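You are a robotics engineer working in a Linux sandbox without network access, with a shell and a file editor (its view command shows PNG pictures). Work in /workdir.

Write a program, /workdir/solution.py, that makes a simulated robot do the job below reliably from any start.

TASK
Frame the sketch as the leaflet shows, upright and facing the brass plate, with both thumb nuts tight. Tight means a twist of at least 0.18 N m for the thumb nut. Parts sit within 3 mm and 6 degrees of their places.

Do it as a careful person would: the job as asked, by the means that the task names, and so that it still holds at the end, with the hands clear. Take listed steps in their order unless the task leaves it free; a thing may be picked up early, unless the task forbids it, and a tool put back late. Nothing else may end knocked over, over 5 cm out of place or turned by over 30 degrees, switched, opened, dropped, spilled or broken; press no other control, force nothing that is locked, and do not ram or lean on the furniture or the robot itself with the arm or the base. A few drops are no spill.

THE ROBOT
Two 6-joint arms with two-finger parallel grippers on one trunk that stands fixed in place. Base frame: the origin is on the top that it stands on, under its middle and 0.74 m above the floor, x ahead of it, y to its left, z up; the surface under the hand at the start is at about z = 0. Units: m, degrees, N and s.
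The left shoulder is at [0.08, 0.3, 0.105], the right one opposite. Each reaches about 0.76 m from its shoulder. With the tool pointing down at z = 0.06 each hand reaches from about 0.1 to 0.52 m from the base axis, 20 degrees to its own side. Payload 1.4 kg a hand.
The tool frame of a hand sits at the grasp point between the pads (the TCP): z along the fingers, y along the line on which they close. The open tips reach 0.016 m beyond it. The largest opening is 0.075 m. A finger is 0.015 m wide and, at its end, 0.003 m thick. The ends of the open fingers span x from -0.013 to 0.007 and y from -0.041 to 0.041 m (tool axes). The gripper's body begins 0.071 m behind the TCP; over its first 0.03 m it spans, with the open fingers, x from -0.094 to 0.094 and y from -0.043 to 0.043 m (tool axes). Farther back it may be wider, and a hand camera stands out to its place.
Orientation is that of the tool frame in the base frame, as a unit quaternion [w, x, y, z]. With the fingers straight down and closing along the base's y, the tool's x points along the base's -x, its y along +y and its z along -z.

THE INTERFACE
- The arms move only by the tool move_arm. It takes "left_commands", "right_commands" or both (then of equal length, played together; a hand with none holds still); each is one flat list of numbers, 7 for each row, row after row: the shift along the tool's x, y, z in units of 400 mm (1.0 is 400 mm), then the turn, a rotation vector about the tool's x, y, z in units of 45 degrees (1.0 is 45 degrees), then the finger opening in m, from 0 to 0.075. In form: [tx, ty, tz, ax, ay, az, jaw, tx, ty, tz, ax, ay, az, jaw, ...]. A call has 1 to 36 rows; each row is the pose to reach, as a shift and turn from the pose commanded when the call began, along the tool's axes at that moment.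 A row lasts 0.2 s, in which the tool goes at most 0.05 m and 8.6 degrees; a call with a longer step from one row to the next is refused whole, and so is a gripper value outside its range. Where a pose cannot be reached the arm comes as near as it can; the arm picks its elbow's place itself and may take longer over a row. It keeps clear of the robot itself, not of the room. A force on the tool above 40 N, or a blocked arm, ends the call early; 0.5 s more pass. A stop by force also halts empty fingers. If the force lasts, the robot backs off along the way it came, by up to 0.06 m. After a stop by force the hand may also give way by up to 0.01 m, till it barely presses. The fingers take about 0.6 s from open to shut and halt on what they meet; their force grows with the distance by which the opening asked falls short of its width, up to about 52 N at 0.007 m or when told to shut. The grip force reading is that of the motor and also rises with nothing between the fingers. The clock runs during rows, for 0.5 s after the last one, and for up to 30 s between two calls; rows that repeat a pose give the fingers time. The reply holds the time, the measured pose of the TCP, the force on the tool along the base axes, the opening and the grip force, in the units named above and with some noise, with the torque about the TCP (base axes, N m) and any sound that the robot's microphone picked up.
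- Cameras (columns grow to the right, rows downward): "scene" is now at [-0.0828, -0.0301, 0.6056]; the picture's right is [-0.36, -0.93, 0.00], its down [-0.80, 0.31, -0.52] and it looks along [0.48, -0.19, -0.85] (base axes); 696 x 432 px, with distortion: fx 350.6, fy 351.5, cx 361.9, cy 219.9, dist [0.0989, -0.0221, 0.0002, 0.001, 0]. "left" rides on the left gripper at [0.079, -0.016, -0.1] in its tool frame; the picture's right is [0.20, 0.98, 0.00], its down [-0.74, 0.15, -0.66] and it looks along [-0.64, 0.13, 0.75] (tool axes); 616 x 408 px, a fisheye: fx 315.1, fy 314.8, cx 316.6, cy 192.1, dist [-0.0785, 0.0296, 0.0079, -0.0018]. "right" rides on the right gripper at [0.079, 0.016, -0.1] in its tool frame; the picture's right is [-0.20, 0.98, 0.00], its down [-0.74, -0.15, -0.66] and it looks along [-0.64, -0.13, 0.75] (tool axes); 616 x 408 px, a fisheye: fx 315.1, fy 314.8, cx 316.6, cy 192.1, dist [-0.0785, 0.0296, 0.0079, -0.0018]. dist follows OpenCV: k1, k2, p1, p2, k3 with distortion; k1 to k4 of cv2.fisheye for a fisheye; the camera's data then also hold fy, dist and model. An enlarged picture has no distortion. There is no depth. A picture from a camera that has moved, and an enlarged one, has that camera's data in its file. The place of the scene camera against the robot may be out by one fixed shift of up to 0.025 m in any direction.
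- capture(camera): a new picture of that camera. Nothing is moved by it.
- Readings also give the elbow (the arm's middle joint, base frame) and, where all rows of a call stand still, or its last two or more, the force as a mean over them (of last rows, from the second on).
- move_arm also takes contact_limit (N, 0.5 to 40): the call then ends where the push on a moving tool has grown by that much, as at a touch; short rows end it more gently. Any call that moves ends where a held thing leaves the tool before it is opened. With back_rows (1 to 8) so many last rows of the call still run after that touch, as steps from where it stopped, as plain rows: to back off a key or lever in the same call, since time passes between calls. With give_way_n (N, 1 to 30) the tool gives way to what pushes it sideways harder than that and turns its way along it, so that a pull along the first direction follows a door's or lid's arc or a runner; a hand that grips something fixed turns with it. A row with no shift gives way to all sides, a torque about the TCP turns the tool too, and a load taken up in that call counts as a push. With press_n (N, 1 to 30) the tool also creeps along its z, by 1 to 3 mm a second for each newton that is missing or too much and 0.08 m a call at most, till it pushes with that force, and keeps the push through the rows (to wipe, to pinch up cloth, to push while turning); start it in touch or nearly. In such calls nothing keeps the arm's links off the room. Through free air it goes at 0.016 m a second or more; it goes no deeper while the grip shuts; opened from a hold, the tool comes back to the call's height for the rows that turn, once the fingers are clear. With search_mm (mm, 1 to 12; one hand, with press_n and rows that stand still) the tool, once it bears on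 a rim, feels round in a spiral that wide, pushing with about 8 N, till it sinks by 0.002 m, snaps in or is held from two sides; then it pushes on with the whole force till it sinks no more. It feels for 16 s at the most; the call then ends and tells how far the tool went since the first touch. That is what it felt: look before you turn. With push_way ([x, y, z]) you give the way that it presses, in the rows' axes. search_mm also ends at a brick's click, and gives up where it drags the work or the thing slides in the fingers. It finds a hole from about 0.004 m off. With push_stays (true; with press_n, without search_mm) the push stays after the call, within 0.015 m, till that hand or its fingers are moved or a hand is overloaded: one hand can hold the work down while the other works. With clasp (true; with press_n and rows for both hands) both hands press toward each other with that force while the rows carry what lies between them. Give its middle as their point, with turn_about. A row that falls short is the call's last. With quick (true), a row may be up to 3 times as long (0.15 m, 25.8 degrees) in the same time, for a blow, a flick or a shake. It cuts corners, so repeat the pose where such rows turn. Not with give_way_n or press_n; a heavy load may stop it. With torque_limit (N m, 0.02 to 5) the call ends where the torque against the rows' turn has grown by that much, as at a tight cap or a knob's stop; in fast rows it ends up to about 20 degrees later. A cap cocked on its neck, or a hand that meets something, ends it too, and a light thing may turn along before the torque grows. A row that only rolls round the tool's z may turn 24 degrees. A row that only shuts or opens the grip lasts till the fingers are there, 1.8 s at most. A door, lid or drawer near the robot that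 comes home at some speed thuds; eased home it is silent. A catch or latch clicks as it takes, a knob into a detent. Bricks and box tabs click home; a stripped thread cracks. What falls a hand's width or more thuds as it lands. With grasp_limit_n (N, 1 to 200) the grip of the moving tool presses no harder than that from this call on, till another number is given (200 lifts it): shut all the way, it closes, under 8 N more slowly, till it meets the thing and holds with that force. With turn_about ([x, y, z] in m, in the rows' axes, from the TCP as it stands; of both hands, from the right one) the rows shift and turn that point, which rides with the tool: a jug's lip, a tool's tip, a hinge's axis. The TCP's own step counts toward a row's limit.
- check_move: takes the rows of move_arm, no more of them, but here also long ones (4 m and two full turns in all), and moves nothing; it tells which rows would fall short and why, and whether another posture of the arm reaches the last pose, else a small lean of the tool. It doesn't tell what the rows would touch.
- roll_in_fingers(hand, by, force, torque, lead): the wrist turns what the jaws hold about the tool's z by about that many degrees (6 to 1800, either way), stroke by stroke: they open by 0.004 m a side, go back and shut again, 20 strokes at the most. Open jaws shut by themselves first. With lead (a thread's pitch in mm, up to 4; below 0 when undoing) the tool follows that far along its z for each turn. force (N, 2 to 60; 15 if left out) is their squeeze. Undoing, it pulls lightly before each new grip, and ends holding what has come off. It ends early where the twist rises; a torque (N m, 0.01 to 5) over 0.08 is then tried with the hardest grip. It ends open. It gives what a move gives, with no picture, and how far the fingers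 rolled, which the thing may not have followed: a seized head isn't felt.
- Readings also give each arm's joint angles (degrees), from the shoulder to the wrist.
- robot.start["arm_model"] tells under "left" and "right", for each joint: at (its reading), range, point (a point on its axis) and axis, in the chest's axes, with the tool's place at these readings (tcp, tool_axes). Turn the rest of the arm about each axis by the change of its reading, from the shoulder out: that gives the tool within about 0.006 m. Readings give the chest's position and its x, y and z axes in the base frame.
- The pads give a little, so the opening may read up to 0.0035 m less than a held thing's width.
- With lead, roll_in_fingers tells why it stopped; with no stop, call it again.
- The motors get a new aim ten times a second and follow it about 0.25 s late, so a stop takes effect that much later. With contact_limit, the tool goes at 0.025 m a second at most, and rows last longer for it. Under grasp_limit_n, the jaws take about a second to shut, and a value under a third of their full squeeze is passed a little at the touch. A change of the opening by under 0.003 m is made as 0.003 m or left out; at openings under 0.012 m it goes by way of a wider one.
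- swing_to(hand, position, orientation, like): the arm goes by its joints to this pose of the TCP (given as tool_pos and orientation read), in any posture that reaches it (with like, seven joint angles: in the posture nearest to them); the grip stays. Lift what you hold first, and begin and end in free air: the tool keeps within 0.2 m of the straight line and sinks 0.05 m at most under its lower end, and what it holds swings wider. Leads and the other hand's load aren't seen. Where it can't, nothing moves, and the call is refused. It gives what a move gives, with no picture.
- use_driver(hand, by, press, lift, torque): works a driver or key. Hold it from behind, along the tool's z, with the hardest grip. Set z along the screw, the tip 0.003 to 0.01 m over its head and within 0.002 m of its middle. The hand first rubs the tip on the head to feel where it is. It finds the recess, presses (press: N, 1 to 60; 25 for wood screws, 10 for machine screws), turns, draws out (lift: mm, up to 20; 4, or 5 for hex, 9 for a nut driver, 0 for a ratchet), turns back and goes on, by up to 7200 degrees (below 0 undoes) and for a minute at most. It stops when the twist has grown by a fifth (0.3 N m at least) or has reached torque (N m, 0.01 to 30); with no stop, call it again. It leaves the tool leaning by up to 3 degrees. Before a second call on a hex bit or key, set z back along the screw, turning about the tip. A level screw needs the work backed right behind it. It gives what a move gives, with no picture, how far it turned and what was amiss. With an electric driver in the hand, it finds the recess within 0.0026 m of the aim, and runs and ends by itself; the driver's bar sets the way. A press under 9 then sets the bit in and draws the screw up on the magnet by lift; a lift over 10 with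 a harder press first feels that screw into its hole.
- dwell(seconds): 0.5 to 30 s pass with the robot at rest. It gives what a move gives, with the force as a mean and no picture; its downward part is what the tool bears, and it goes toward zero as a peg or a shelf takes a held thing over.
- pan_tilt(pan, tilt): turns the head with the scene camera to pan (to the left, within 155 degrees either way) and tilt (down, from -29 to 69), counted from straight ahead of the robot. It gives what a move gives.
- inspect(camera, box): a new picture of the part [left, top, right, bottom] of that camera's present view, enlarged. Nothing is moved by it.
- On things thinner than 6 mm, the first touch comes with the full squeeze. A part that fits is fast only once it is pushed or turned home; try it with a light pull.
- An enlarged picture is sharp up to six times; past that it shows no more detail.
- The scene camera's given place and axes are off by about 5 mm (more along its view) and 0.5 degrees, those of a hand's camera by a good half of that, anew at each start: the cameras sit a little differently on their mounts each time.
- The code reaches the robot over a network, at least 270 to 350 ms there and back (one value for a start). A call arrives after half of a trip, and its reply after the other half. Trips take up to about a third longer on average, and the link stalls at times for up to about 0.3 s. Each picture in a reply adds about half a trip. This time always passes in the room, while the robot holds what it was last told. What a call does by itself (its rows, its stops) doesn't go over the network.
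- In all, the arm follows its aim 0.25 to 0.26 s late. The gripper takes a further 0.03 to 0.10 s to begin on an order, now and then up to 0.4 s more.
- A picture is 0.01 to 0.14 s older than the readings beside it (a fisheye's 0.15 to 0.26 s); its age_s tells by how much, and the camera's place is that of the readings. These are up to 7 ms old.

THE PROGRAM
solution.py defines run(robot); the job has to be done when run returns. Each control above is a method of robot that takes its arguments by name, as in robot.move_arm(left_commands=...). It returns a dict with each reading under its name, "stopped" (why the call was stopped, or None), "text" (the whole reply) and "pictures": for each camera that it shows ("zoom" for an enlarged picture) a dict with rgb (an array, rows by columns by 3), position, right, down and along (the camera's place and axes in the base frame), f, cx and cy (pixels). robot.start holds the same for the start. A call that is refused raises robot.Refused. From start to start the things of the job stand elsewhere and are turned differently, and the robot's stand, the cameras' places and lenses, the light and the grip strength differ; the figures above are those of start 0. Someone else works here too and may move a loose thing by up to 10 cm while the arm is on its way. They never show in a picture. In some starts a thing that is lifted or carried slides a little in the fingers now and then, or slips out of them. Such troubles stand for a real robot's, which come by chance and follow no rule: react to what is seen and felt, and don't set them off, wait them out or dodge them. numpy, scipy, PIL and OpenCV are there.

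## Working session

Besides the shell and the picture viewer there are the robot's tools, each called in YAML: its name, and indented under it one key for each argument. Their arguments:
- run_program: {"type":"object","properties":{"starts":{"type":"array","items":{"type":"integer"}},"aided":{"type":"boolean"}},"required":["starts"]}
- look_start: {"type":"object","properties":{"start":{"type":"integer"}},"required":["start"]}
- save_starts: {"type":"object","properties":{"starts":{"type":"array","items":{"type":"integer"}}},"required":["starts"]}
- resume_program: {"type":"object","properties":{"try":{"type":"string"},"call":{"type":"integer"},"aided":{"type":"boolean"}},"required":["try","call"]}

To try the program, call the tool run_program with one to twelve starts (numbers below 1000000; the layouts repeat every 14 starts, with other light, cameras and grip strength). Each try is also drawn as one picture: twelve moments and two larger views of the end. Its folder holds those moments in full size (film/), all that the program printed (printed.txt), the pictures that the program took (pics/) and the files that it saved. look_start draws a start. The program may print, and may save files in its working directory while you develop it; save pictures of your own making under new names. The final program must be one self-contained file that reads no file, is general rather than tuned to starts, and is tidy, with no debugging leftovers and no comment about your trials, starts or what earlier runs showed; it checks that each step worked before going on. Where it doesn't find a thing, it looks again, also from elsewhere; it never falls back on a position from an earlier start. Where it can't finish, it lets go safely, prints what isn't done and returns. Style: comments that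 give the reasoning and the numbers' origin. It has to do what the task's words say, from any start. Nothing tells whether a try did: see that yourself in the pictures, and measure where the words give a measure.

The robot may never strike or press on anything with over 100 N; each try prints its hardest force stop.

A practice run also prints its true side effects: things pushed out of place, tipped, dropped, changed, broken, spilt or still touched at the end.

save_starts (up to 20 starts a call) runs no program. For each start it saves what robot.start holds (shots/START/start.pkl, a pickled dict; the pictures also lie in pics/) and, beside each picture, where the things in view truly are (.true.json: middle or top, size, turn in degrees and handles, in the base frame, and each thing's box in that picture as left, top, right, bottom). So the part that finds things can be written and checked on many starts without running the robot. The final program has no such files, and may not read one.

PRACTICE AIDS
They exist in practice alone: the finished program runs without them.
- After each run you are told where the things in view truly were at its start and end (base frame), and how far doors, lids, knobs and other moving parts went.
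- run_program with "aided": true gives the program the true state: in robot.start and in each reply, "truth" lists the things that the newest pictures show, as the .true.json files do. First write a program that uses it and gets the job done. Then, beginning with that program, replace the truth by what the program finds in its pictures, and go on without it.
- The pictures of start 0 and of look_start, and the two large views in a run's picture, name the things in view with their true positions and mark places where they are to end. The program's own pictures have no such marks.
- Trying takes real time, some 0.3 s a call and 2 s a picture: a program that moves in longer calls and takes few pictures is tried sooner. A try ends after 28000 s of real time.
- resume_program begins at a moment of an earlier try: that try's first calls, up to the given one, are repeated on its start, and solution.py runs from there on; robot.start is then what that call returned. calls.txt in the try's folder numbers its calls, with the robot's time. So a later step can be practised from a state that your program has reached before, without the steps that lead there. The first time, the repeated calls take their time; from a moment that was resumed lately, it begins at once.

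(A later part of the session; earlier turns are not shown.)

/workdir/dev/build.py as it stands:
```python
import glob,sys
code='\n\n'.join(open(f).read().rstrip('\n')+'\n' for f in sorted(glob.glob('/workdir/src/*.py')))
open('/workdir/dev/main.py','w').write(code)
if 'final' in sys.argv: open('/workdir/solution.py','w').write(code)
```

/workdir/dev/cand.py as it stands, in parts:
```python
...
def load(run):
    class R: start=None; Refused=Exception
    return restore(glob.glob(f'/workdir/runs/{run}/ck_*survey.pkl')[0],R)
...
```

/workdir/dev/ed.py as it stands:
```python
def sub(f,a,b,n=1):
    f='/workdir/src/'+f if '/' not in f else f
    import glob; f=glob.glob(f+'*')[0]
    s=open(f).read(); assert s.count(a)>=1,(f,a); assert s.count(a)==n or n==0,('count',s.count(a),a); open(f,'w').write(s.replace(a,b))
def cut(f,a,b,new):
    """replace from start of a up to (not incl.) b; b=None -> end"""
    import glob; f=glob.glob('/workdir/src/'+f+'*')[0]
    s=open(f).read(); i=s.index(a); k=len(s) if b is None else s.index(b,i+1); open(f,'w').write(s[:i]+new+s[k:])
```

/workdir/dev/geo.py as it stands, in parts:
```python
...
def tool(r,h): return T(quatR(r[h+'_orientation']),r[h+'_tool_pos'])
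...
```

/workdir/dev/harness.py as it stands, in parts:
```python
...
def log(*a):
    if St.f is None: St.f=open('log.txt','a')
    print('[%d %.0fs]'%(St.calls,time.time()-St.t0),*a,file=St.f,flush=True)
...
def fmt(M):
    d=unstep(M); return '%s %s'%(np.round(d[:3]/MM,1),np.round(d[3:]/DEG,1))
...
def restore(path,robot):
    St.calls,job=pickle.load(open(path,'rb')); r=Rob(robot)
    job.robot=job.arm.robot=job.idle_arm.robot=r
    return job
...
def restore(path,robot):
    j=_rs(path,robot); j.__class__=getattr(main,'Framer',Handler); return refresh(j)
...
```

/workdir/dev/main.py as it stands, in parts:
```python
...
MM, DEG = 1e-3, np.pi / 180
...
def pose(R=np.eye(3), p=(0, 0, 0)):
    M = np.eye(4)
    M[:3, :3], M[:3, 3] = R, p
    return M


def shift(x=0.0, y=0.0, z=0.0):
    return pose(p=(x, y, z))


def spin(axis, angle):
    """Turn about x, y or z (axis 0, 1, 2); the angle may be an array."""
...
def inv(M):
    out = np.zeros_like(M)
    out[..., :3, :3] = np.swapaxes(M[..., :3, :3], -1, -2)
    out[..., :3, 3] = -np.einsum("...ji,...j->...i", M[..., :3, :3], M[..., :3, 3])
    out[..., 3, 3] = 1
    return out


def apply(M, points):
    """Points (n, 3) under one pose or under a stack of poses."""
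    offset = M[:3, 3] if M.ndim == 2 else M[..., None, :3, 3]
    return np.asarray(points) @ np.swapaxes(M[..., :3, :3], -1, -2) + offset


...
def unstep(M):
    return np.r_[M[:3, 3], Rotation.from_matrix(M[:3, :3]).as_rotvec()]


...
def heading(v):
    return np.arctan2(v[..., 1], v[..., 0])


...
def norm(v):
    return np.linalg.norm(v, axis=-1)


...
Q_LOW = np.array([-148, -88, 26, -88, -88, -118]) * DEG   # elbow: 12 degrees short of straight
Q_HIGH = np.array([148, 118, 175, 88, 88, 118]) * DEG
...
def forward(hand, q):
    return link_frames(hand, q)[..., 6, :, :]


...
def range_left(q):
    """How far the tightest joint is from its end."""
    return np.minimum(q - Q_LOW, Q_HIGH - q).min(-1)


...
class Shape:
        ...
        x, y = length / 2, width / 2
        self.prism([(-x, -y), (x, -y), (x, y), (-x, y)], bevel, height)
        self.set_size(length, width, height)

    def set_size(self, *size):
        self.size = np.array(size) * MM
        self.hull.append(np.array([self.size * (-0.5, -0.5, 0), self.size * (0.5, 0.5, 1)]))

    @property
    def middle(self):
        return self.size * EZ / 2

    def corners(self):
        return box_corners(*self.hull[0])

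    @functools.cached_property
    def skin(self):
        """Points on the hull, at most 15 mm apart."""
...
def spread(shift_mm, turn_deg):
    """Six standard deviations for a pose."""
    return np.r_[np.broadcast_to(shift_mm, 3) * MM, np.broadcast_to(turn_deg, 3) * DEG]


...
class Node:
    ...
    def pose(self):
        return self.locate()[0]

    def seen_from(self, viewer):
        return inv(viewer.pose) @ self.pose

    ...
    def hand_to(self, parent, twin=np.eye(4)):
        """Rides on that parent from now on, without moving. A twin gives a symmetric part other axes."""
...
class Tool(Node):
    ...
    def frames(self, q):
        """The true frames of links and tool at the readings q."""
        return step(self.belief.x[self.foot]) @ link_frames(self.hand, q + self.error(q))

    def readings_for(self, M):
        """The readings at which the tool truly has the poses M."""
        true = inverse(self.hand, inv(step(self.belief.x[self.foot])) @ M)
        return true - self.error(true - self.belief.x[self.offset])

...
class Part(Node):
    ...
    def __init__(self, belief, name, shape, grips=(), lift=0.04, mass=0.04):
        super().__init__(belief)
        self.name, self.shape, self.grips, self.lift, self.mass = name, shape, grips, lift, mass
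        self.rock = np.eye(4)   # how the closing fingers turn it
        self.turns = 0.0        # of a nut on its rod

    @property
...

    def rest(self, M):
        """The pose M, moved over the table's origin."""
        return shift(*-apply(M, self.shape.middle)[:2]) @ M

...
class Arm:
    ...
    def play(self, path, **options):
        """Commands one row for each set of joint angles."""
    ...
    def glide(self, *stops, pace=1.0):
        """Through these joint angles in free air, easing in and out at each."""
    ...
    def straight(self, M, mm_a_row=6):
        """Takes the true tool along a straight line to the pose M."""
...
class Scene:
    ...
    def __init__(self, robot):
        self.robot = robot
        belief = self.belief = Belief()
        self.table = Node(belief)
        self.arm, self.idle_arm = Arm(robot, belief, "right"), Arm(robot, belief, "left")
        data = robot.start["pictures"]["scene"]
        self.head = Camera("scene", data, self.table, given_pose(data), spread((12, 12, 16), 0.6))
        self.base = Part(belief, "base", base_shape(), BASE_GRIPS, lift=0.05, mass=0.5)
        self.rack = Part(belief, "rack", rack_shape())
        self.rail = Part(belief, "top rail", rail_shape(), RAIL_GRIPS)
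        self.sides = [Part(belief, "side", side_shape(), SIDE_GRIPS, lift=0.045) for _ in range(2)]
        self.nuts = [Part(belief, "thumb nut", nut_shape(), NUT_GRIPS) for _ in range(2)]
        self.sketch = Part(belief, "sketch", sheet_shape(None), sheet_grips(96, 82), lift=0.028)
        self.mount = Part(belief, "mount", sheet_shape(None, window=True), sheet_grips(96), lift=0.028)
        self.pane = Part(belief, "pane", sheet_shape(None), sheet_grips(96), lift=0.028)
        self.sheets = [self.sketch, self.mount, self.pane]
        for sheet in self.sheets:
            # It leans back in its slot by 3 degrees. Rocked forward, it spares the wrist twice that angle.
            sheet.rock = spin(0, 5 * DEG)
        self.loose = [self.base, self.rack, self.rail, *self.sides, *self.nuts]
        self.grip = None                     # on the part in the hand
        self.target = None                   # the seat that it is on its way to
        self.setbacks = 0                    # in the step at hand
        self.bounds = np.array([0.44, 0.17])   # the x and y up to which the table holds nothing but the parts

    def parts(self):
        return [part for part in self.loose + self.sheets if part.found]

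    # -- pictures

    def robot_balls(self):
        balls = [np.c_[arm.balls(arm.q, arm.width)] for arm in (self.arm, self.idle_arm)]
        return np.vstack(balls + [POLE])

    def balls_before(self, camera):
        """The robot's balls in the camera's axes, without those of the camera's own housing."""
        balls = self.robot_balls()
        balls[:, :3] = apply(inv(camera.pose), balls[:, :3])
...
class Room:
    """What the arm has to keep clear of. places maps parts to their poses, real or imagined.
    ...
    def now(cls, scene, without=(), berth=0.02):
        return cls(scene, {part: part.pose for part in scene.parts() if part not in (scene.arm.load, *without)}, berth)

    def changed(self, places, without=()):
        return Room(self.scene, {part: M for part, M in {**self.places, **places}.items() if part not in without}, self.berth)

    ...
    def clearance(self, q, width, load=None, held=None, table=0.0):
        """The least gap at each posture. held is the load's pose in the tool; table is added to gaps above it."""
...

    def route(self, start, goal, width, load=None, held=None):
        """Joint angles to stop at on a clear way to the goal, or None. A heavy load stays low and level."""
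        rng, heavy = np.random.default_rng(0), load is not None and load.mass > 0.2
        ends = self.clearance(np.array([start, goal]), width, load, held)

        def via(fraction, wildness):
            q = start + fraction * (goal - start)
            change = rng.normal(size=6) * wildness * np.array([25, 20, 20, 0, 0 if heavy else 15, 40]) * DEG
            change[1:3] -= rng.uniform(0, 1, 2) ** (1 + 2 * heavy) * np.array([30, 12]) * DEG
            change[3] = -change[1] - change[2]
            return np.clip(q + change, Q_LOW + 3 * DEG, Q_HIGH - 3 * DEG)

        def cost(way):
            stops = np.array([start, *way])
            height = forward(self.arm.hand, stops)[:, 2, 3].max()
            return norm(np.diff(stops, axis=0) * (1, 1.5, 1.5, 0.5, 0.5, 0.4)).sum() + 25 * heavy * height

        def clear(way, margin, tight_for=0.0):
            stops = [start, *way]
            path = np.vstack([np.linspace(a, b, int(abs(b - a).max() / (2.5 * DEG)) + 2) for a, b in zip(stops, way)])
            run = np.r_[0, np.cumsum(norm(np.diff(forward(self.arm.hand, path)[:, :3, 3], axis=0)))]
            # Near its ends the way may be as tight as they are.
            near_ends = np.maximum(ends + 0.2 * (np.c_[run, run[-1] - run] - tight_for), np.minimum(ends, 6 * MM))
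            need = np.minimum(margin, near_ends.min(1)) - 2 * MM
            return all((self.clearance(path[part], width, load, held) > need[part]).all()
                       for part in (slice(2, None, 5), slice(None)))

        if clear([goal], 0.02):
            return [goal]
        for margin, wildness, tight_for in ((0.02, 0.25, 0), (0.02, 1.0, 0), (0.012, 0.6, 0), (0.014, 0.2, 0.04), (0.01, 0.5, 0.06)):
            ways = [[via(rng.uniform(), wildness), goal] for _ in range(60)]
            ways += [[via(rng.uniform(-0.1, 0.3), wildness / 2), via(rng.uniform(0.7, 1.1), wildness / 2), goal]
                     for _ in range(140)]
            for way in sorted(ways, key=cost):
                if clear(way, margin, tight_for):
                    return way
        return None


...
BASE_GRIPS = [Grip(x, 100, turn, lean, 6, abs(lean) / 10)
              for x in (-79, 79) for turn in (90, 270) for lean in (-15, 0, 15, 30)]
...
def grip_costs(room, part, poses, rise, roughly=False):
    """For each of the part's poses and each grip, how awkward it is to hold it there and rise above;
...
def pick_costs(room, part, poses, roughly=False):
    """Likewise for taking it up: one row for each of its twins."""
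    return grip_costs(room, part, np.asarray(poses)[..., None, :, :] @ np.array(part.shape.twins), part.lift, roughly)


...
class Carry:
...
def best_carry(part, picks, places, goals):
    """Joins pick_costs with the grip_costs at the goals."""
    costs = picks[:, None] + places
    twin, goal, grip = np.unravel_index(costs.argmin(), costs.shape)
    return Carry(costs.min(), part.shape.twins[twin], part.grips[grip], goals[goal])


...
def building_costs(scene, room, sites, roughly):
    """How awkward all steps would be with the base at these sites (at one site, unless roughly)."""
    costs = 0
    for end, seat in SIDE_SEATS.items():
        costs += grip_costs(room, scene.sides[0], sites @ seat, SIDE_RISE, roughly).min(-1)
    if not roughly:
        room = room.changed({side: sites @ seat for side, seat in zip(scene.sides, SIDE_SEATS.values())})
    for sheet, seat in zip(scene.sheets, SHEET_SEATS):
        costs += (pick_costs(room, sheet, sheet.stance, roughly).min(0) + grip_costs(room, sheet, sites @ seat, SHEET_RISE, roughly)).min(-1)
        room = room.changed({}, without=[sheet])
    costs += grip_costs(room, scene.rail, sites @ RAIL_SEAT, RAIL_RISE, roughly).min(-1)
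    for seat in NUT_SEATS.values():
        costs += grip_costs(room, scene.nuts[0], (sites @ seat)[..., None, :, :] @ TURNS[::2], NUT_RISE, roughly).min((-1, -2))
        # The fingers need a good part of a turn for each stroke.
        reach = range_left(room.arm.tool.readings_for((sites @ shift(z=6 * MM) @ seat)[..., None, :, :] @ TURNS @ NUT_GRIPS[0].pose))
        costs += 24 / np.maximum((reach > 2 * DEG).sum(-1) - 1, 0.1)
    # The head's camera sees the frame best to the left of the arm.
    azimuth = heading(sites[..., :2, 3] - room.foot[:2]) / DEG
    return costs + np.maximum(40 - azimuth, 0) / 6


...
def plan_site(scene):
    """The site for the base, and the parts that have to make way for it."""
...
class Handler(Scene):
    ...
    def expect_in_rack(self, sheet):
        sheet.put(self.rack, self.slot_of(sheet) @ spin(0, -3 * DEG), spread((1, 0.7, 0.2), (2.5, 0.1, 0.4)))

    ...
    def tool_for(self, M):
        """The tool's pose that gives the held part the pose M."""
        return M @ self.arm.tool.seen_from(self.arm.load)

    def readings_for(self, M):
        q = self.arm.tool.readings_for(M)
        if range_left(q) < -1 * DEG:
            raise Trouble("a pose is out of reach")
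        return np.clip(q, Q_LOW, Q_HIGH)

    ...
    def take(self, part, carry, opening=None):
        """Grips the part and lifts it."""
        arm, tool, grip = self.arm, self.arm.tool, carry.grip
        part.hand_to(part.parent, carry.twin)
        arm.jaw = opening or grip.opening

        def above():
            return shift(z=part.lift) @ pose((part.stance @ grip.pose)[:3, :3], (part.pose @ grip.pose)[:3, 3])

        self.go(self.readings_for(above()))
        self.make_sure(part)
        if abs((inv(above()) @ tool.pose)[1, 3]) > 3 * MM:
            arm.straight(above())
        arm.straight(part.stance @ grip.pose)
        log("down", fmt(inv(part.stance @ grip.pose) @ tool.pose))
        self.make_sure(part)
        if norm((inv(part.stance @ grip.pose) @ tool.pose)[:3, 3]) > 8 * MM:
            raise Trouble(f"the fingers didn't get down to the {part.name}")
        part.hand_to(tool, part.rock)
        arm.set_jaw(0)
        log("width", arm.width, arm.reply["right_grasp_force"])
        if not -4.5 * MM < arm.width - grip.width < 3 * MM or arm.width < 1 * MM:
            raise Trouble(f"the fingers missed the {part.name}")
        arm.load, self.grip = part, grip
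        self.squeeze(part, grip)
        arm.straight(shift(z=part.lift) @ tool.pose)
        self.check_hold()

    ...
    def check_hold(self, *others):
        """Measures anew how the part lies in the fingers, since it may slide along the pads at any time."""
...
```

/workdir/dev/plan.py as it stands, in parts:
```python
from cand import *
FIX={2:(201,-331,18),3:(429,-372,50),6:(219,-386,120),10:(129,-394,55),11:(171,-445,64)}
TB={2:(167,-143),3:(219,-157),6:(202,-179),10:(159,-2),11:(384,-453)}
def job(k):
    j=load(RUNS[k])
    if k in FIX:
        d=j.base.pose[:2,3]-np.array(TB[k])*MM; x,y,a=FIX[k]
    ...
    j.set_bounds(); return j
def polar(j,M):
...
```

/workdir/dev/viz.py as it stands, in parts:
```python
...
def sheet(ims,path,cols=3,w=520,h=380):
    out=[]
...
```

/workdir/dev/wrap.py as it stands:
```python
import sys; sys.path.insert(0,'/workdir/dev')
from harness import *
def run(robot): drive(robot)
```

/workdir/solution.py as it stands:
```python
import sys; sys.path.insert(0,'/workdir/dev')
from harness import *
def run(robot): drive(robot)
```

View /tmp/a.png

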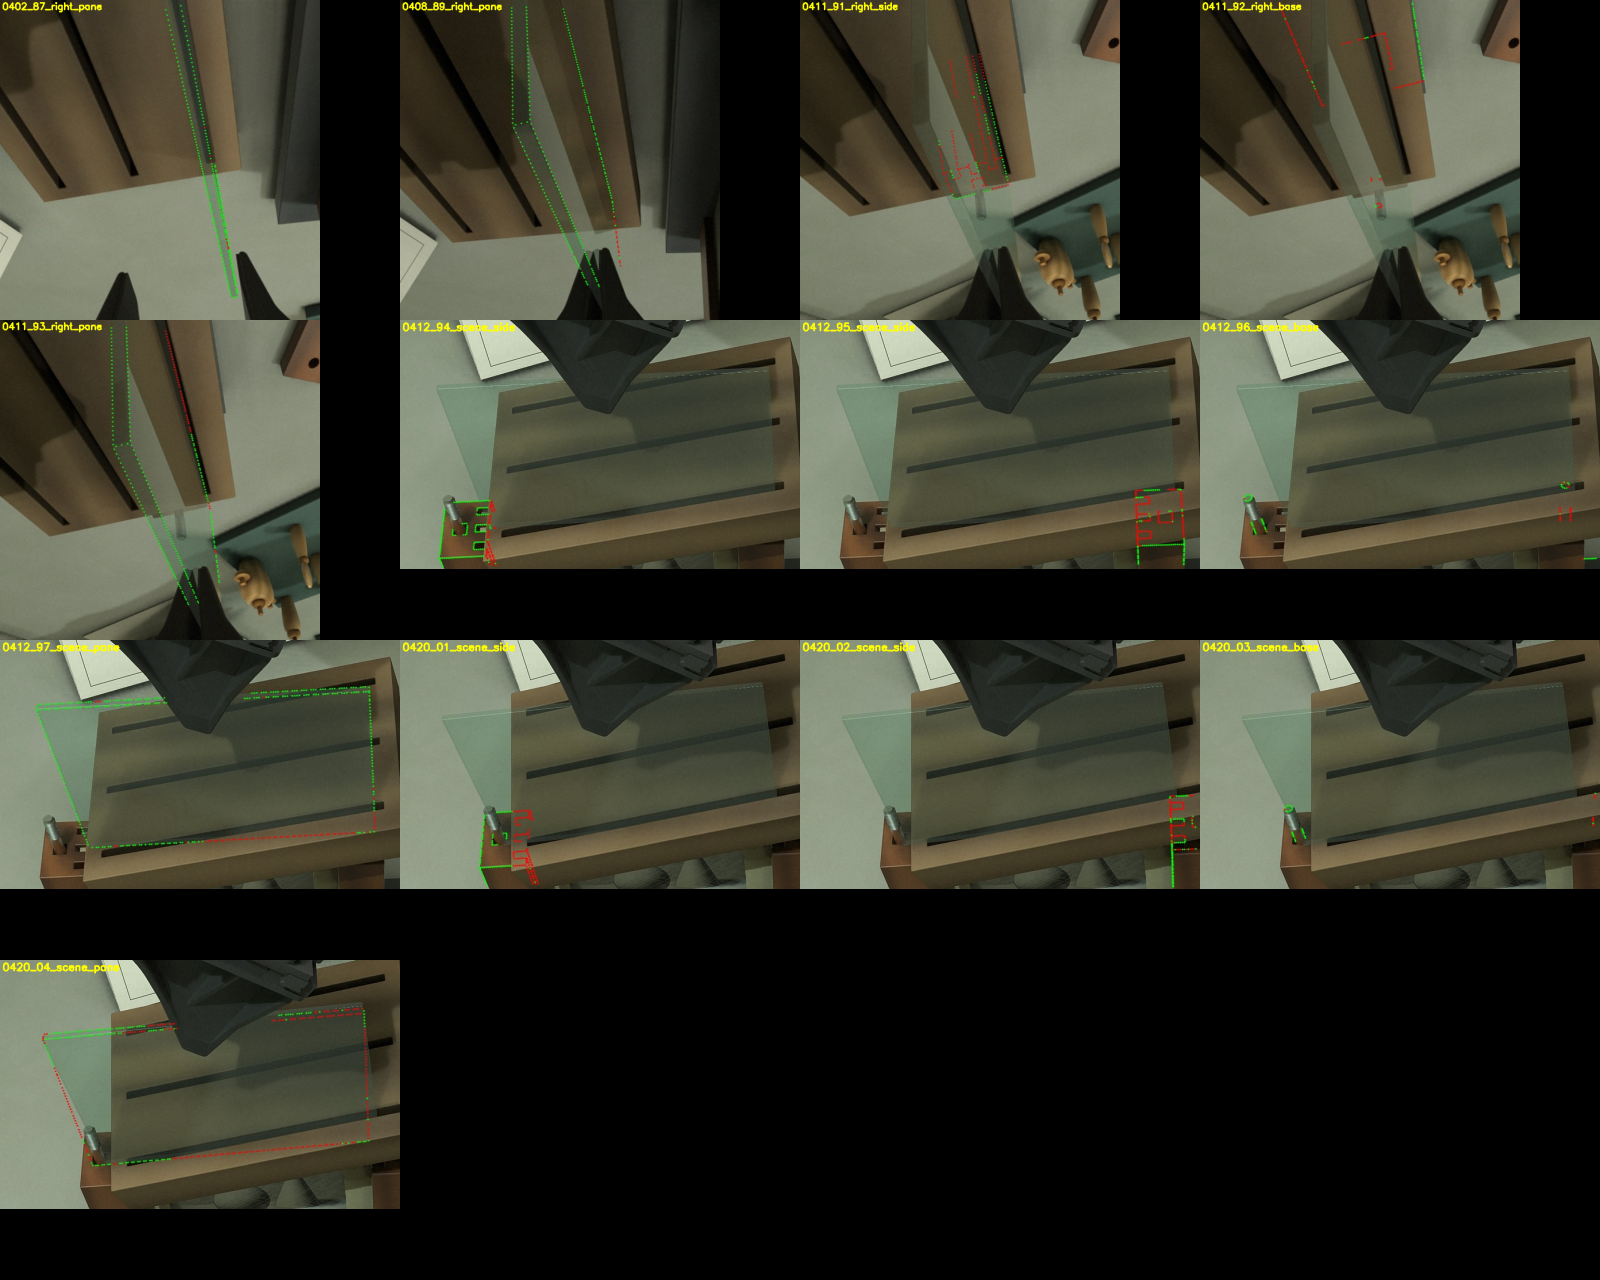

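```bash
cd /workdir && python - <<'E'
import sys; sys.path.insert(0,'dev')
from ed import *
sub('30','''        self.rock = np.eye(4)   # how the closing fingers turn it
        self.turns = 0.0        # of a nut on its rod
''','''        self.turns = 0.0   # of a nut on its rod
''')
cut('30','''    @property
    def stance(self):''','''    def rest(self, M):''','')
sub('60','''        for sheet in self.sheets:
            # It leans back in its slot by 3 degrees. Rocked forward, it spares the wrist twice that angle.
            sheet.rock = spin(0, 5 * DEG)
''','')
sub('60','''    # -- pictures
''','''    def stance(self, part):
        """The pose that the closing fingers give the part. A sheet has 3 degrees of play either way in its slot:
        cocked any more, it would take the rack along. A little forward spares the wrist."""
        if part.parent is not self.rack:
            return part.pose
        return part.pose @ spin(0, 1.5 * DEG - unstep(part.seen_from(self.rack))[3])

    # -- pictures
''')
sub('70','sheet.stance','scene.stance(sheet)')
sub('80','part.stance','self.stance(part)',0)
sub('80','part.hand_to(tool, part.rock)','part.hand_to(tool, inv(part.pose) @ self.stance(part))')
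sub('80','spread((1, 0.7, 0.2), (2.5, 0.1, 0.4))','spread((1, 0.7, 0.2), (3.5, 0.1, 0.4))')
E
python dev/build.py; grep -n "rock\b" src/*.py | head; cat dev/dry.py | head -70
cat > /tmp/r9.py <<'E'
import sys,pickle; sys.path.insert(0,'/workdir/dev')
from harness import *
import main; main.log=lambda *a:None
c,j=pickle.load(open('/workdir/runs/042_start9/ck_41_survey.pkl','rb'))
site,_=plan_site(j); print(fmt(site)); base=j.base; arm=j.arm
g=[g for g in BASE_GRIPS if np.allclose(g.pose[:3,3],[.079,0,.1]) and abs(unstep(g.pose)[3]/DEG+127.3)<1][0]
q0=arm.tool.readings_for(shift(z=.05)@base.pose@g.pose); q1=arm.tool.readings_for(shift(z=.05)@site@g.pose)
room=Room.now(j,[base],0); way=room.route(q0,q1,.005,base,inv(g.pose)); print(np.array([q0,*way])/DEG)
st=[q0,*way]; path=np.vstack([np.linspace(a,b,13) for a,b in zip(st,st[1:])])
for q in path:
    M=arm.tool.frames(q)[6]@inv(g.pose); s=apply(inv(j.sides[0].pose),apply(M,base.shape.skin)); d=norm(np.maximum(abs(s-(0,0,.051))-(.012,.018,.051),0)).min()
    print(M[:3,3]/MM,round(heading(M[:3,0])/DEG),'tilt',M[2,:2]/DEG,'gap side',round(d/MM),'clear',round(room.clearance(q,.005,base,inv(g.pose))/MM))
E
python /tmp/r9.py
```

```text
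src/50_arm.py:147:            self.rock(goal)
src/50_arm.py:187:    def rock(self, q, rocked=True):
src/50_arm.py:198:        self.rock(q, rocked)
"""dry run of the whole plan: ideal arm, no pictures"""
from plan import *
class F: w=0.0245; turned=0; rows=0; gap=1; out=[]; j=None
def play(s,path,**o):
    path=np.array(path); F.rows+=len(path)
    if len(path)>1 and range_left(path).min()<-2*DEG: F.out.append('RANGE%.0f'%(range_left(path).min()/DEG))
    if s.jaw==0 and s.load is None: F.turned+=abs(path[-1][5]-s.q[5])
    s.tool.q=path[-1].copy(); s.aim=s.q+s.trim-s.give(s.q); s.width=max(s.jaw,F.w if s.jaw==0 else 0)
    s.reply=dict(right_torque=[0,0,0.3 if F.turned>38 else 0],right_grasp_force=0,right_contact_force=0)
Arm.play=play; Arm.settle=lambda s,q,joints=6:play(s,[q]*36)
Arm.would_reach=lambda s,poses,jaw:Room(F.j,{},-0.004).clearance(s.tool.readings_for(np.array(poses)),jaw,table=1).min()>0
def look(s,cam,part,*o):
    n=len(s.in_view(cam,part))
    if part is s.arm.load: F.vis[cam.name]=min(F.vis.get(cam.name,1e9),n)
    return True if n>=25 else None
Scene.look=look; Handler.take_stock=lambda s:None
_take=Handler.take
def take(s,part,carry):
    F.w=carry.grip.width; F.out.append('take %s c%.1f'%(part.name,carry.cost)); _take(s,part,carry)
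Handler.take=take
_sd=Handler.set_down
def sd(s,goal): F.out.append('down '+polar(s,goal)); _sd(s,goal)
Handler.set_down=sd
def lg(*a):
    if a[0]=='stroke': F.out.append('stroke %.0f'%a[1]); F.turned=0; F.w=.0245
    if a[0]=='TROUBLE': F.out.append('TROUBLE '+str(a[1]))
main.log=lg; main.print=lambda *a:None
def run(j,k):
    F.j=j; F.rows=0; t=time.time(); res=[]
    for name,*st in j.steps():
        F.out=[]; F.vis={}
        try: j.attempt(*st)
        except Unfinished as e: res.append('[%s: %s !!!%s]'%(name,', '.join(F.out[:6]),e)); break
        res.append('[%s%s]'%(', '.join(F.out).replace('take ','').replace('thumb ','').replace('top ',''),' v%d'%F.vis['scene'] if F.vis.get('scene',999)<60 else ''))
    print(k,' '.join(res),'rows',F.rows,'%.0fs'%(time.time()-t),flush=True)
if __name__=='__main__':
  for k in map(int,sys.argv[1:]):
    try: run(job(k),k)
    except Exception: print(k,F.out,traceback.format_exc()[-700:])
[160.  -33.8   0. ] [  -0.   -0. -126.]
[[-88.85  -4.1  102.53  83.03   2.36 -26.24]
 [ -2.59 -35.13  99.35  85.     1.02  41.79]
 [ 57.82 -13.78 110.8   84.7    0.14  92.94]]
[  92.28 -475.24   50.02] -153 tilt [-0.   -0.01] gap side 78 clear 40
[ 122.43 -474.91   59.1 ] -152 tilt [0.91 2.7 ] gap side 66 clear 53
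[ 152.63 -469.99   68.93] -151 tilt [1.29 5.55] gap side 53 clear 49
[ 182.14 -460.44   79.54] -149 tilt [1.12 8.45] gap side 48 clear 47
[ 210.2  -446.36   90.97] -148 tilt [ 0.4  11.31] gap side 48 clear 47
[ 236.07 -427.95  103.22] -146 tilt [-0.85 14.05] gap side 46 clear 40
[ 259.01 -405.58  116.28] -144 tilt [-2.62 16.57] gap side 43 clear 24
[ 278.37 -379.71  130.13] -142 tilt [-4.88 18.81] gap side 38 clear 25
[ 293.57 -350.98  144.7 ] -140 tilt [-7.56 20.69] gap side 33 clear 32
[ 304.11 -320.08  159.94] -138 tilt [-10.61  22.15] gap side 31 clear 30
[ 309.66 -287.85  175.76] -135 tilt [-13.97  23.12] gap side 32 clear 31
[ 310.03 -255.17  192.07] -133 tilt [-17.56  23.56] gap side 41 clear 40
[ 305.2  -222.94  208.74] -130 tilt [-21.31  23.44] gap side 55 clear 35
[ 305.2  -222.94  208.74] -130 tilt [-21.31  23.44] gap side 55 clear 35
[ 304.36 -201.2   197.88] -130 tilt [-21.27  20.21] gap side 58 clear 38
[ 301.18 -179.61  186.43] -130 tilt [-20.83  17.07] gap side 60 clear 41
[ 295.67 -158.45  174.44] -130 tilt [-20.    14.07] gap side 61 clear 44
[ 287.86 -138.02  161.92] -130 tilt [-18.79  11.26] gap side 65 clear 47
[ 277.82 -118.62  148.92] -130 tilt [-17.24   8.69] gap side 75 clear 49
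[ 265.66 -100.53  135.49] -130 tilt [-15.38   6.38] gap side 86 clear 52
[251.56 -84.04 121.7 ] -129 tilt [-13.24   4.39] gap side 98 clear 54
[235.69 -69.42 107.61] -129 tilt [-10.87   2.74] gap side 111 clear 56
[218.32 -56.89  93.3 ] -128 tilt [-8.31  1.46] gap side 126 clear 58
[199.7  -46.67  78.87] -127 tilt [-5.61  0.56] gap side 140 clear 57
[180.17 -38.92  64.41] -127 tilt [-2.83  0.08] gap side 154 clear 47
[160.05 -33.75  50.01] -126 tilt [-0. -0.] gap side 167 clear 44
```

```bash
cd /workdir && cat dev/plan.py dev/dryall; cat > /tmp/r9.py <<'E'
import sys,pickle; sys.path.insert(0,'/workdir/dev')
from plan import *
import main; main.log=lambda *a:None
for k in map(int,sys.argv[1:]):
    j=job(k); site,bl=plan_site(j); base=j.base; arm=j.arm
    if np.allclose(site,base.pose,atol=.002): print(k,'stays'); continue
    room=Room.now(j,[base]+bl,0)
    c=best_carry(base,pick_costs(room,base,base.pose),grip_costs(room,base,[site],base.lift),[site]); g=c.grip
    q0=arm.tool.readings_for(shift(z=.05)@base.pose@g.pose); q1=arm.tool.readings_for(shift(z=.05)@site@g.pose)
    way=room.route(q0,q1,.005,base,inv(g.pose))
    if way is None: print(k,'no way',c.cost); continue
    st=[q0,*way]; path=np.vstack([np.linspace(a,b,13) for a,b in zip(st,st[1:])])
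    M=arm.tool.frames(path)[:,6]@inv(g.pose)
    print(k,'cost %.1f'%c.cost,'blockers',len(bl),'stops',len(way),'az',q0[0]/DEG//1,q1[0]/DEG//1,'lean',np.round(np.arccos(-g.pose[2,2])/DEG),'tilt',abs(M[:,2,:2]).max(0)/DEG,'z',M[:,2,3].max().round(3),flush=True)
E
(python /tmp/r9.py 0 1 2 3 4 5 6 > /tmp/o1 & python /tmp/r9.py 7 8 9 10 11 12 13 > /tmp/o2; wait; cat /tmp/o1 /tmp/o2)
```

```text
from cand import *
FIX={2:(201,-331,18),3:(429,-372,50),6:(219,-386,120),10:(129,-394,55),11:(171,-445,64)}
TB={2:(167,-143),3:(219,-157),6:(202,-179),10:(159,-2),11:(384,-453)}
def job(k):
    j=load(RUNS[k])
    if k in FIX:
        d=j.base.pose[:2,3]-np.array(TB[k])*MM; x,y,a=FIX[k]
        j.sides[1].put(j.table,on_table(x*MM+d[0],y*MM+d[1],a*DEG),spread(1,1))
    j.set_bounds(); return j
def polar(j,M):
    v=M[:2,3]-j.arm.foot[:2]; az=heading(v); return 'r%.0f az%.0f turn%.0f'%(norm(v)/MM,az/DEG,((heading(M[:3,0])-az)/DEG)%360)
if __name__=='__main__':
  for k in map(int,sys.argv[1:]):
    j=job(k); t=time.time(); L=[]; main.log=lambda *a:L.append(a)
    site,moved=plan_site(j)
    print(k,'base',polar(j,j.base.pose),'->',site is not None and polar(j,site),[p.name for p in moved],L and L[-1][1:4],'pick %.1f'%pick_costs(Room.now(j),j.base,j.base.pose).min(),'%.0fs'%(time.time()-t),flush=True)
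#!/bin/bash
cd /workdir; export OMP_NUM_THREADS=1 OPENBLAS_NUM_THREADS=1; (python dev/dry.py 0 1 2 3 4 5 6 > /tmp/o1 2>&1 & python dev/dry.py 7 8 9 10 11 12 13 >/tmp/o2 2>&1; wait); cat /tmp/o1 /tmp/o2
0 cost 1.6 blockers 1 stops 1 az 23.0 44.0 lean 15.0 tilt [0.06 0.69] z 0.05
1 stays
2 cost 1.6 blockers 1 stops 2 az 67.0 74.0 lean 15.0 tilt [2.15 7.21] z 0.052
3 cost 4.1 blockers 0 stops 1 az 18.0 62.0 lean 0.0 tilt [0.03 0.07] z 0.051
4 cost 1.6 blockers 0 stops 1 az 69.0 84.0 lean 15.0 tilt [0.01 0.1 ] z 0.065
5 cost 3.0 blockers 1 stops 3 az -16.0 47.0 lean 15.0 tilt [27.49  5.8 ] z 0.222
6 cost 3.3 blockers 1 stops 1 az 14.0 51.0 lean 15.0 tilt [0.16 1.19] z 0.052
7 cost 1.0 blockers 0 stops 2 az 57.0 54.0 lean 0.0 tilt [0.04 0.03] z 0.063
8 cost 1.7 blockers 0 stops 1 az 31.0 44.0 lean 15.0 tilt [0.02 0.03] z 0.051
9 cost 4.4 blockers 0 stops 2 az -90.0 58.0 lean 0.0 tilt [20.69 22.99] z 0.208
10 stays
11 cost 1.5 blockers 1 stops 3 az -14.0 47.0 lean 15.0 tilt [7.52 2.33] z 0.141
12 cost 1.5 blockers 1 stops 1 az 49.0 60.0 lean 15.0 tilt [0.02 0.1 ] z 0.056
13 cost 1.6 blockers 0 stops 1 az 44.0 51.0 lean 15.0 tilt [0.01 0.01] z 0.051
```

```bash
cd /workdir && python - <<'E'
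import sys; sys.path.insert(0,'dev')
from ed import *
cut('70','''    def route(self, start, goal''','''        def clear(way, margin''','''    def route(self, start, goal, width, load=None, held=None):
        """Joint angles to stop at on a clear way to the goal, or None. The heavy base stays low, and level:
        tilted sideways, it would swing round the rod that it is held by."""
        rng, tool, heavy = np.random.default_rng(0), self.arm.tool, load is not None and load.mass > 0.2
        ends = self.clearance(np.array([start, goal]), width, load, held)

        def vias(first, last, wildness):
            """Random postures between those fractions of the direct way, and mostly above it."""
            q = start + rng.uniform(first, last, (1500, 1)) * (goal - start)
            change = rng.normal(size=q.shape) * wildness * np.array([25, 20, 20, 0, 15, 40]) * DEG
            change[:, 1:3] -= rng.uniform(0, 1, (len(q), 2)) ** (1 + heavy) * np.array([30, 12]) * DEG
            change[:, 3] = -change[:, 1] - change[:, 2]
            q = np.clip(q + change, Q_LOW + 3 * DEG, Q_HIGH - 3 * DEG)
            if heavy:
                hands = tool.frames(q)[:, 6]
                hands[:, :3, :3] = (spin(2, heading((hands @ held)[:, :3, 0])) @ inv(held))[:, :3, :3]
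                q = tool.readings_for(hands)
            return q[range_left(q) > 2 * DEG]

        def cost(way):
            stops = np.array([start, *way])
            height = forward(self.arm.hand, stops)[:, 2, 3].max()
            return norm(np.diff(stops, axis=0) * (1, 1.5, 1.5, 0.5, 0.5, 0.4)).sum() + 25 * heavy * height

''')
sub('70','''            run = np.r_[0, np.cumsum(norm(np.diff(forward(self.arm.hand, path)[:, :3, 3], axis=0)))]
''','''            hands = tool.frames(path)[:, 6]
            if heavy and np.ptp((hands @ held)[:, 2, 1]) > 5 * DEG:
                return False
            run = np.r_[0, np.cumsum(norm(np.diff(hands[:, :3, 3], axis=0)))]
''')
sub('70','''            ways = [[via(rng.uniform(), wildness), goal] for _ in range(60)]
            ways += [[via(rng.uniform(-0.1, 0.3), wildness / 2), via(rng.uniform(0.7, 1.1), wildness / 2), goal]
                     for _ in range(140)]
''','''            ways = [[via, goal] for via in vias(0, 1, wildness)[:60]]
            ways += [[*pair, goal] for pair in zip(vias(-0.1, 0.3, wildness / 2)[:140], vias(0.7, 1.1, wildness / 2))]
''')
E
python dev/build.py
cat > /tmp/r9.py <<'E'
import sys,pickle; sys.path.insert(0,'/workdir/dev')
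from plan import *
import main; main.log=lambda *a:None
for k in map(int,sys.argv[1:]):
    j=job(k); site,bl=plan_site(j); base=j.base; arm=j.arm
    room=Room.now(j,[base]+bl,0); costs=pick_costs(room,base,base.pose)[0]+grip_costs(room,base,site,base.lift)
    for i in np.argsort(costs)[:np.isfinite(costs).sum()]:
      g=base.grips[i]
      q0=arm.tool.readings_for(shift(z=.05)@base.pose@g.pose); q1=arm.tool.readings_for(shift(z=.05)@site@g.pose)
      for wo in ([],j.sides[:1],j.sides[1:],j.sides):
        t=time.time(); way=room.changed({},wo).route(q0,q1,.005,base,inv(g.pose))
        if way is not None: break
      if way is None: print(k,i,'no way',costs[i],time.time()-t); continue
      st=[q0,*way]; path=np.vstack([np.linspace(a,b,13) for a,b in zip(st,st[1:])])
      M=arm.tool.frames(path)[:,6]@inv(g.pose)
      print(k,i,'cost %.1f'%costs[i],'without',len(wo),'stops',len(way),'az',q0[0]/DEG//1,q1[0]/DEG//1,'lean',np.round(np.arccos(-g.pose[2,2])/DEG),'tilt',abs(M[:,2,:2]).max(0)/DEG,'z',M[:,2,3].max().round(3),'%.1fs'%(time.time()-t),flush=True)
E
export OMP_NUM_THREADS=1; (python /tmp/r9.py 9 2 > /tmp/o1 & python /tmp/r9.py 5 11 > /tmp/o2; wait; cat /tmp/o1 /tmp/o2)
```

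```text
9 9 cost 4.4 without 1 stops 2 az -90.0 58.0 lean 0.0 tilt [0.12 0.29] z 0.052 3.3s
2 14 cost 1.6 without 0 stops 2 az 67.0 74.0 lean 15.0 tilt [0.85 4.31] z 0.053 0.1s
2 8 no way 1.631317789380162 0.9131958484649658
2 13 cost 2.8 without 0 stops 2 az 59.0 82.0 lean 0.0 tilt [0.02 0.02] z 0.052 0.2s
2 15 cost 3.5 without 0 stops 3 az 76.0 63.0 lean 30.0 tilt [0.69 4.95] z 0.103 0.2s
2 9 no way 3.993089989627694 8.843489408493042
2 6 cost 4.3 without 0 stops 2 az 34.0 60.0 lean 15.0 tilt [0.91 4.53] z 0.072 0.1s
2 7 cost 5.1 without 0 stops 2 az 44.0 54.0 lean 30.0 tilt [0.66 4.54] z 0.088 0.1s
5 0 no way 2.9572400819590854 4.167741060256958
5 6 no way 4.849957539179245 4.2560341358184814
5 7 no way 5.773013429728277 4.141524076461792
11 2 cost 1.5 without 1 stops 3 az -14.0 47.0 lean 15.0 tilt [0.1  0.79] z 0.133 4.4s
11 10 cost 1.5 without 0 stops 3 az -38.0 33.0 lean 15.0 tilt [0.08 0.55] z 0.119 2.7s
11 3 cost 3.2 without 0 stops 3 az -13.0 53.0 lean 30.0 tilt [0.42 2.76] z 0.139 0.5s
11 11 cost 3.2 without 0 stops 3 az -41.0 43.0 lean 30.0 tilt [0.84 4.97] z 0.154 0.5s
11 1 no way 6.697795089400859 2.819880723953247
```

```bash
cd /workdir && cp solution.py dev/wrap.py && cat > solution.py <<'E'
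import sys; sys.path.insert(0,'/workdir/dev')
from harness import *
def run(robot):
    j=restore('/workdir/runs/042_start9/ck_41_survey.pkl',robot); base,arm=j.base,j.arm
    j.take(base,Carry(0,np.eye(4),base.grips[9],None))
    arm.straight(shift(z=0.02)@arm.tool.pose)
    M0=base.pose; H0=base.seen_from(arm.tool); c=shift(*j.grip.pose[:3,3])
    for a in (5,8,11,14,17):
        for s in (1,-1):
            q=arm.tool.readings_for(j.tool_for(M0@c@spin(0,s*a*DEG)@inv(c)))
            if range_left(q)>0: break
        arm.glide(q)
        for k in range(2):
            arm.play([arm.wanted]*30); j.check_hold()
            log('TILT',s*a,base.pose[2,:2]/DEG,fmt(inv(c)@inv(H0)@base.seen_from(arm.tool)@c))
E
```

```text
(no output)
```

resume_program:
  try: "042_start9"
  call: 41
  aided: true

```text
start 9: the program crashed; ended at 108 s after 9 calls; force stops 0; side effects: fr base is still touched; picture: runs/043_start9/film.png
truly, at the start (base frame, m): frame base middle [0.098, -0.477, 0.073], turned -154.0 degrees; frame side middle [0.227, -0.316, 0.051], turned -16.0 degrees; frame side middle [0.405, -0.376, 0.051], turned 152.0 degrees; ball and cone sketch middle [0.431, -0.246, 0.053], turned -84.0 degrees; window mount middle [0.391, -0.25, 0.053], turned -84.0 degrees; acrylic pane middle [0.352, -0.254, 0.053], turned -84.0 degrees; top rail middle [0.263, -0.06, 0.007], turned 52.0 degrees; thumb nut middle [0.285, -0.249, 0.009], turned 156.0 degrees; thumb nut middle [0.284, -0.392, 0.009], turned 85.0 degrees; manikin thigh middle [0.351, 0.325, 0.05], turned -90.0 degrees; manikin chest middle [0.351, 0.21, 0.05], turned -90.0 degrees; sheet rack middle [0.389, -0.25, 0.012], turned -84.0 degrees; manikin shin middle [0.288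, 0.325, 0.05], turned -90.0 degrees; manikin forearm middle [0.281, 0.247, 0.052], turned -90.0 degrees; peg board middle [0.283, 0.25, 0.021], turned -90.0 degrees; manikin forearm middle [0.281, 0.177, 0.052], turned -90.0 degrees
truly, at the end (base frame, m): frame base middle [0.095, -0.48, 0.123], turned -154.0 degrees; frame side middle [0.227, -0.316, 0.051], turned -16.0 degrees; frame side middle [0.405, -0.376, 0.051], turned 152.0 degrees; ball and cone sketch middle [0.431, -0.246, 0.053], turned -84.0 degrees; window mount middle [0.391, -0.25, 0.053], turned -84.0 degrees; acrylic pane middle [0.352, -0.254, 0.053], turned -84.0 degrees; top rail middle [0.263, -0.06, 0.007], turned 52.0 degrees; thumb nut middle [0.285, -0.249, 0.009], turned 156.0 degrees; thumb nut middle [0.284, -0.392, 0.009], turned 85.0 degrees; manikin thigh middle [0.351, 0.325, 0.05], turned -90.0 degrees; manikin chest middle [0.351, 0.21, 0.05], turned -90.0 degrees; manikin shin middle [0.288, 0.325, 0.05], turned -90.0 degrees; manikin forearm middle [0.281, 0.247, 0.052], turned -90.0 degrees; peg board middle [0.283, 0.25, 0.021], turned -90.0 degrees; manikin forearm middle [0.281, 0.177, 0.052], turned -90.0 degrees; manikin upper arm middle [0.213, 0.213, 0.033], turned -90.0 degrees
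Traceback (most recent call last):
  File "solution.py", line 6, in run
    arm.straight(shift(z=0.02)@arm.tool.pose)
    ~~~~~~~~~~~~^^^^^^^^^^^^^^^^^^^^^^^^^^^^^
  File "/workdir/dev/main.py", line 979, in straight
    self.follow(np.clip(path, Q_LOW, Q_HIGH))
    ~~~~~~~~~~~^^^^^^^^^^^^^^^^^^^^^^^^^^^^^^
  File "/workdir/dev/main.py", line 970, in follow
    self.play([*led, *[led[-1]] * 4, path[-1]], **options)
    ~~~~~~~~~^^^^^^^^^^^^^^^^^^^^^^^^^^^^^^^^^^^^^^^^^^^^^
  File "/workdir/dev/main.py", line 928, in play
    raise Stopped(reply["stopped"] or "the arm fell short")
main.Stopped: the arm fell short
```

```bash
cd /workdir && dev/ll width | head -30
```

```text
[47 28s] width 0.0051 58.6
[50 31s] move_arm | None | right hand out of reach, approached as far as the arm can: row 4 (row 4: joint 4 at its end (1 is at the shoulder); short by 0.006 m and 1.0 degrees) ; right joint
```

```bash
cd /workdir && sed -i '/arm.straight(shift(z=0.02)/d' solution.py && sed -i 's/if range_left(q)>0: break/if range_left(q)>3*DEG: break/' solution.py
```

```text
(no output)
```

resume_program:
  try: "042_start9"
  call: 41

```text
start 9: the program crashed; ended at 168 s after 28 calls; force stops 0; side effects: fr base is still touched; picture: runs/044_start9/film.png
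truly, at the start (base frame, m): frame base middle [0.098, -0.477, 0.073], turned -154.0 degrees; frame side middle [0.227, -0.316, 0.051], turned -16.0 degrees; frame side middle [0.405, -0.376, 0.051], turned 152.0 degrees; ball and cone sketch middle [0.431, -0.246, 0.053], turned -84.0 degrees; window mount middle [0.391, -0.25, 0.053], turned -84.0 degrees; acrylic pane middle [0.352, -0.254, 0.053], turned -84.0 degrees; top rail middle [0.263, -0.06, 0.007], turned 52.0 degrees; thumb nut middle [0.285, -0.249, 0.009], turned 156.0 degrees; thumb nut middle [0.284, -0.392, 0.009], turned 85.0 degrees; manikin thigh middle [0.351, 0.325, 0.05], turned -90.0 degrees; manikin chest middle [0.351, 0.21, 0.05], turned -90.0 degrees; sheet rack middle [0.389, -0.25, 0.012], turned -84.0 degrees; manikin shin middle [0.288, 0.325, 0.05], turned -90.0 degrees; manikin forearm middle [0.281, 0.247, 0.052], turned -90.0 degrees; peg board middle [0.283, 0.25, 0.021], turned -90.0 degrees; manikin forearm middle [0.281, 0.177, 0.052], turned -90.0 degrees
truly, at the end (base frame, m): frame base middle [0.074, -0.465, 0.101], turned -125.0 degrees; frame side middle [0.227, -0.316, 0.051], turned -16.0 degrees; frame side middle [0.405, -0.376, 0.051], turned 152.0 degrees; ball and cone sketch middle [0.431, -0.246, 0.053], turned -84.0 degrees; window mount middle [0.391, -0.25, 0.053], turned -84.0 degrees; acrylic pane middle [0.352, -0.254, 0.053], turned -84.0 degrees; top rail middle [0.263, -0.06, 0.007], turned 52.0 degrees; thumb nut middle [0.285, -0.249, 0.009], turned 156.0 degrees; thumb nut middle [0.284, -0.392, 0.009], turned 85.0 degrees; manikin thigh middle [0.351, 0.325, 0.05], turned -90.0 degrees; manikin chest middle [0.351, 0.21, 0.05], turned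 -90.0 degrees; manikin shin middle [0.288, 0.325, 0.05], turned -90.0 degrees; manikin forearm middle [0.281, 0.247, 0.052], turned -90.0 degrees; peg board middle [0.283, 0.25, 0.021], turned -90.0 degrees; manikin forearm middle [0.281, 0.177, 0.052], turned -90.0 degrees; manikin upper arm middle [0.213, 0.213, 0.033], turned -90.0 degrees
Traceback (most recent call last):
  File "solution.py", line 13, in run
    arm.play([arm.wanted]*30); j.check_hold()
                               ~~~~~~~~~~~~^^
  File "/workdir/dev/main.py", line 1708, in check_hold
    raise Trouble(f"the {part.name} isn't in the fingers as it was")
main.Trouble: the base isn't in the fingers as it was
```

```bash
cd /workdir && dev/ll width | head -30
```

```text
[47 8s] width 0.0051 58.5
[52 14s] TILT 5 [1.88 3.48] [-0.   0.1  0.4] [-0.1 -0.2  0.2]
[54 17s] TILT 5 [2.   3.39] [-0.   0.   0.4] [-0.2 -0.2  0.5]
[57 21s]    WIDER right base ['q0.69 n380', 'q0.72 n377']
[57 21s] TILT 8 [2.63 5.79] [-1.1 -1.9  3.2] [-1.4 -0.3  9.1]
[59 24s] TILT 8 [2.29 4.05] [-1.   0.6  2.2] [-3.1 -0.1  9. ]
[62 29s] TILT 11 [2.75 8.28] [-2.4 -2.9  9.6] [-4.6 -0.4 14. ]
[64 32s] TILT 11 [2.86 7.93] [-2.3 -2.6 10.6] [-4.8 -0.6 14.2]
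[67 37s]    WIDER right base ['q0.18 n379', 'q0.18 n371']
[67 37s]    see right base False n371 q0.18 s3 c0.58 [-1.1 -5.1 -2.3] [-0.3 -0.3  4. ]
[68 38s]    WIDER right base ['q0.28 n378', 'q0.27 n376']
[68 38s]    see right base False n376 q0.27 s9 c0.75 [ -0.9 -33.  -11.8] [-2.   0.5 23.7]
[69 40s]    WIDER right base ['q0.19 n387', 'q0.21 n388']
[69 40s]    see right base False n388 q0.21 s13 c0.77 [  6.8   0.5 -62.4] [ 5.6 -1.9 15.5]
```

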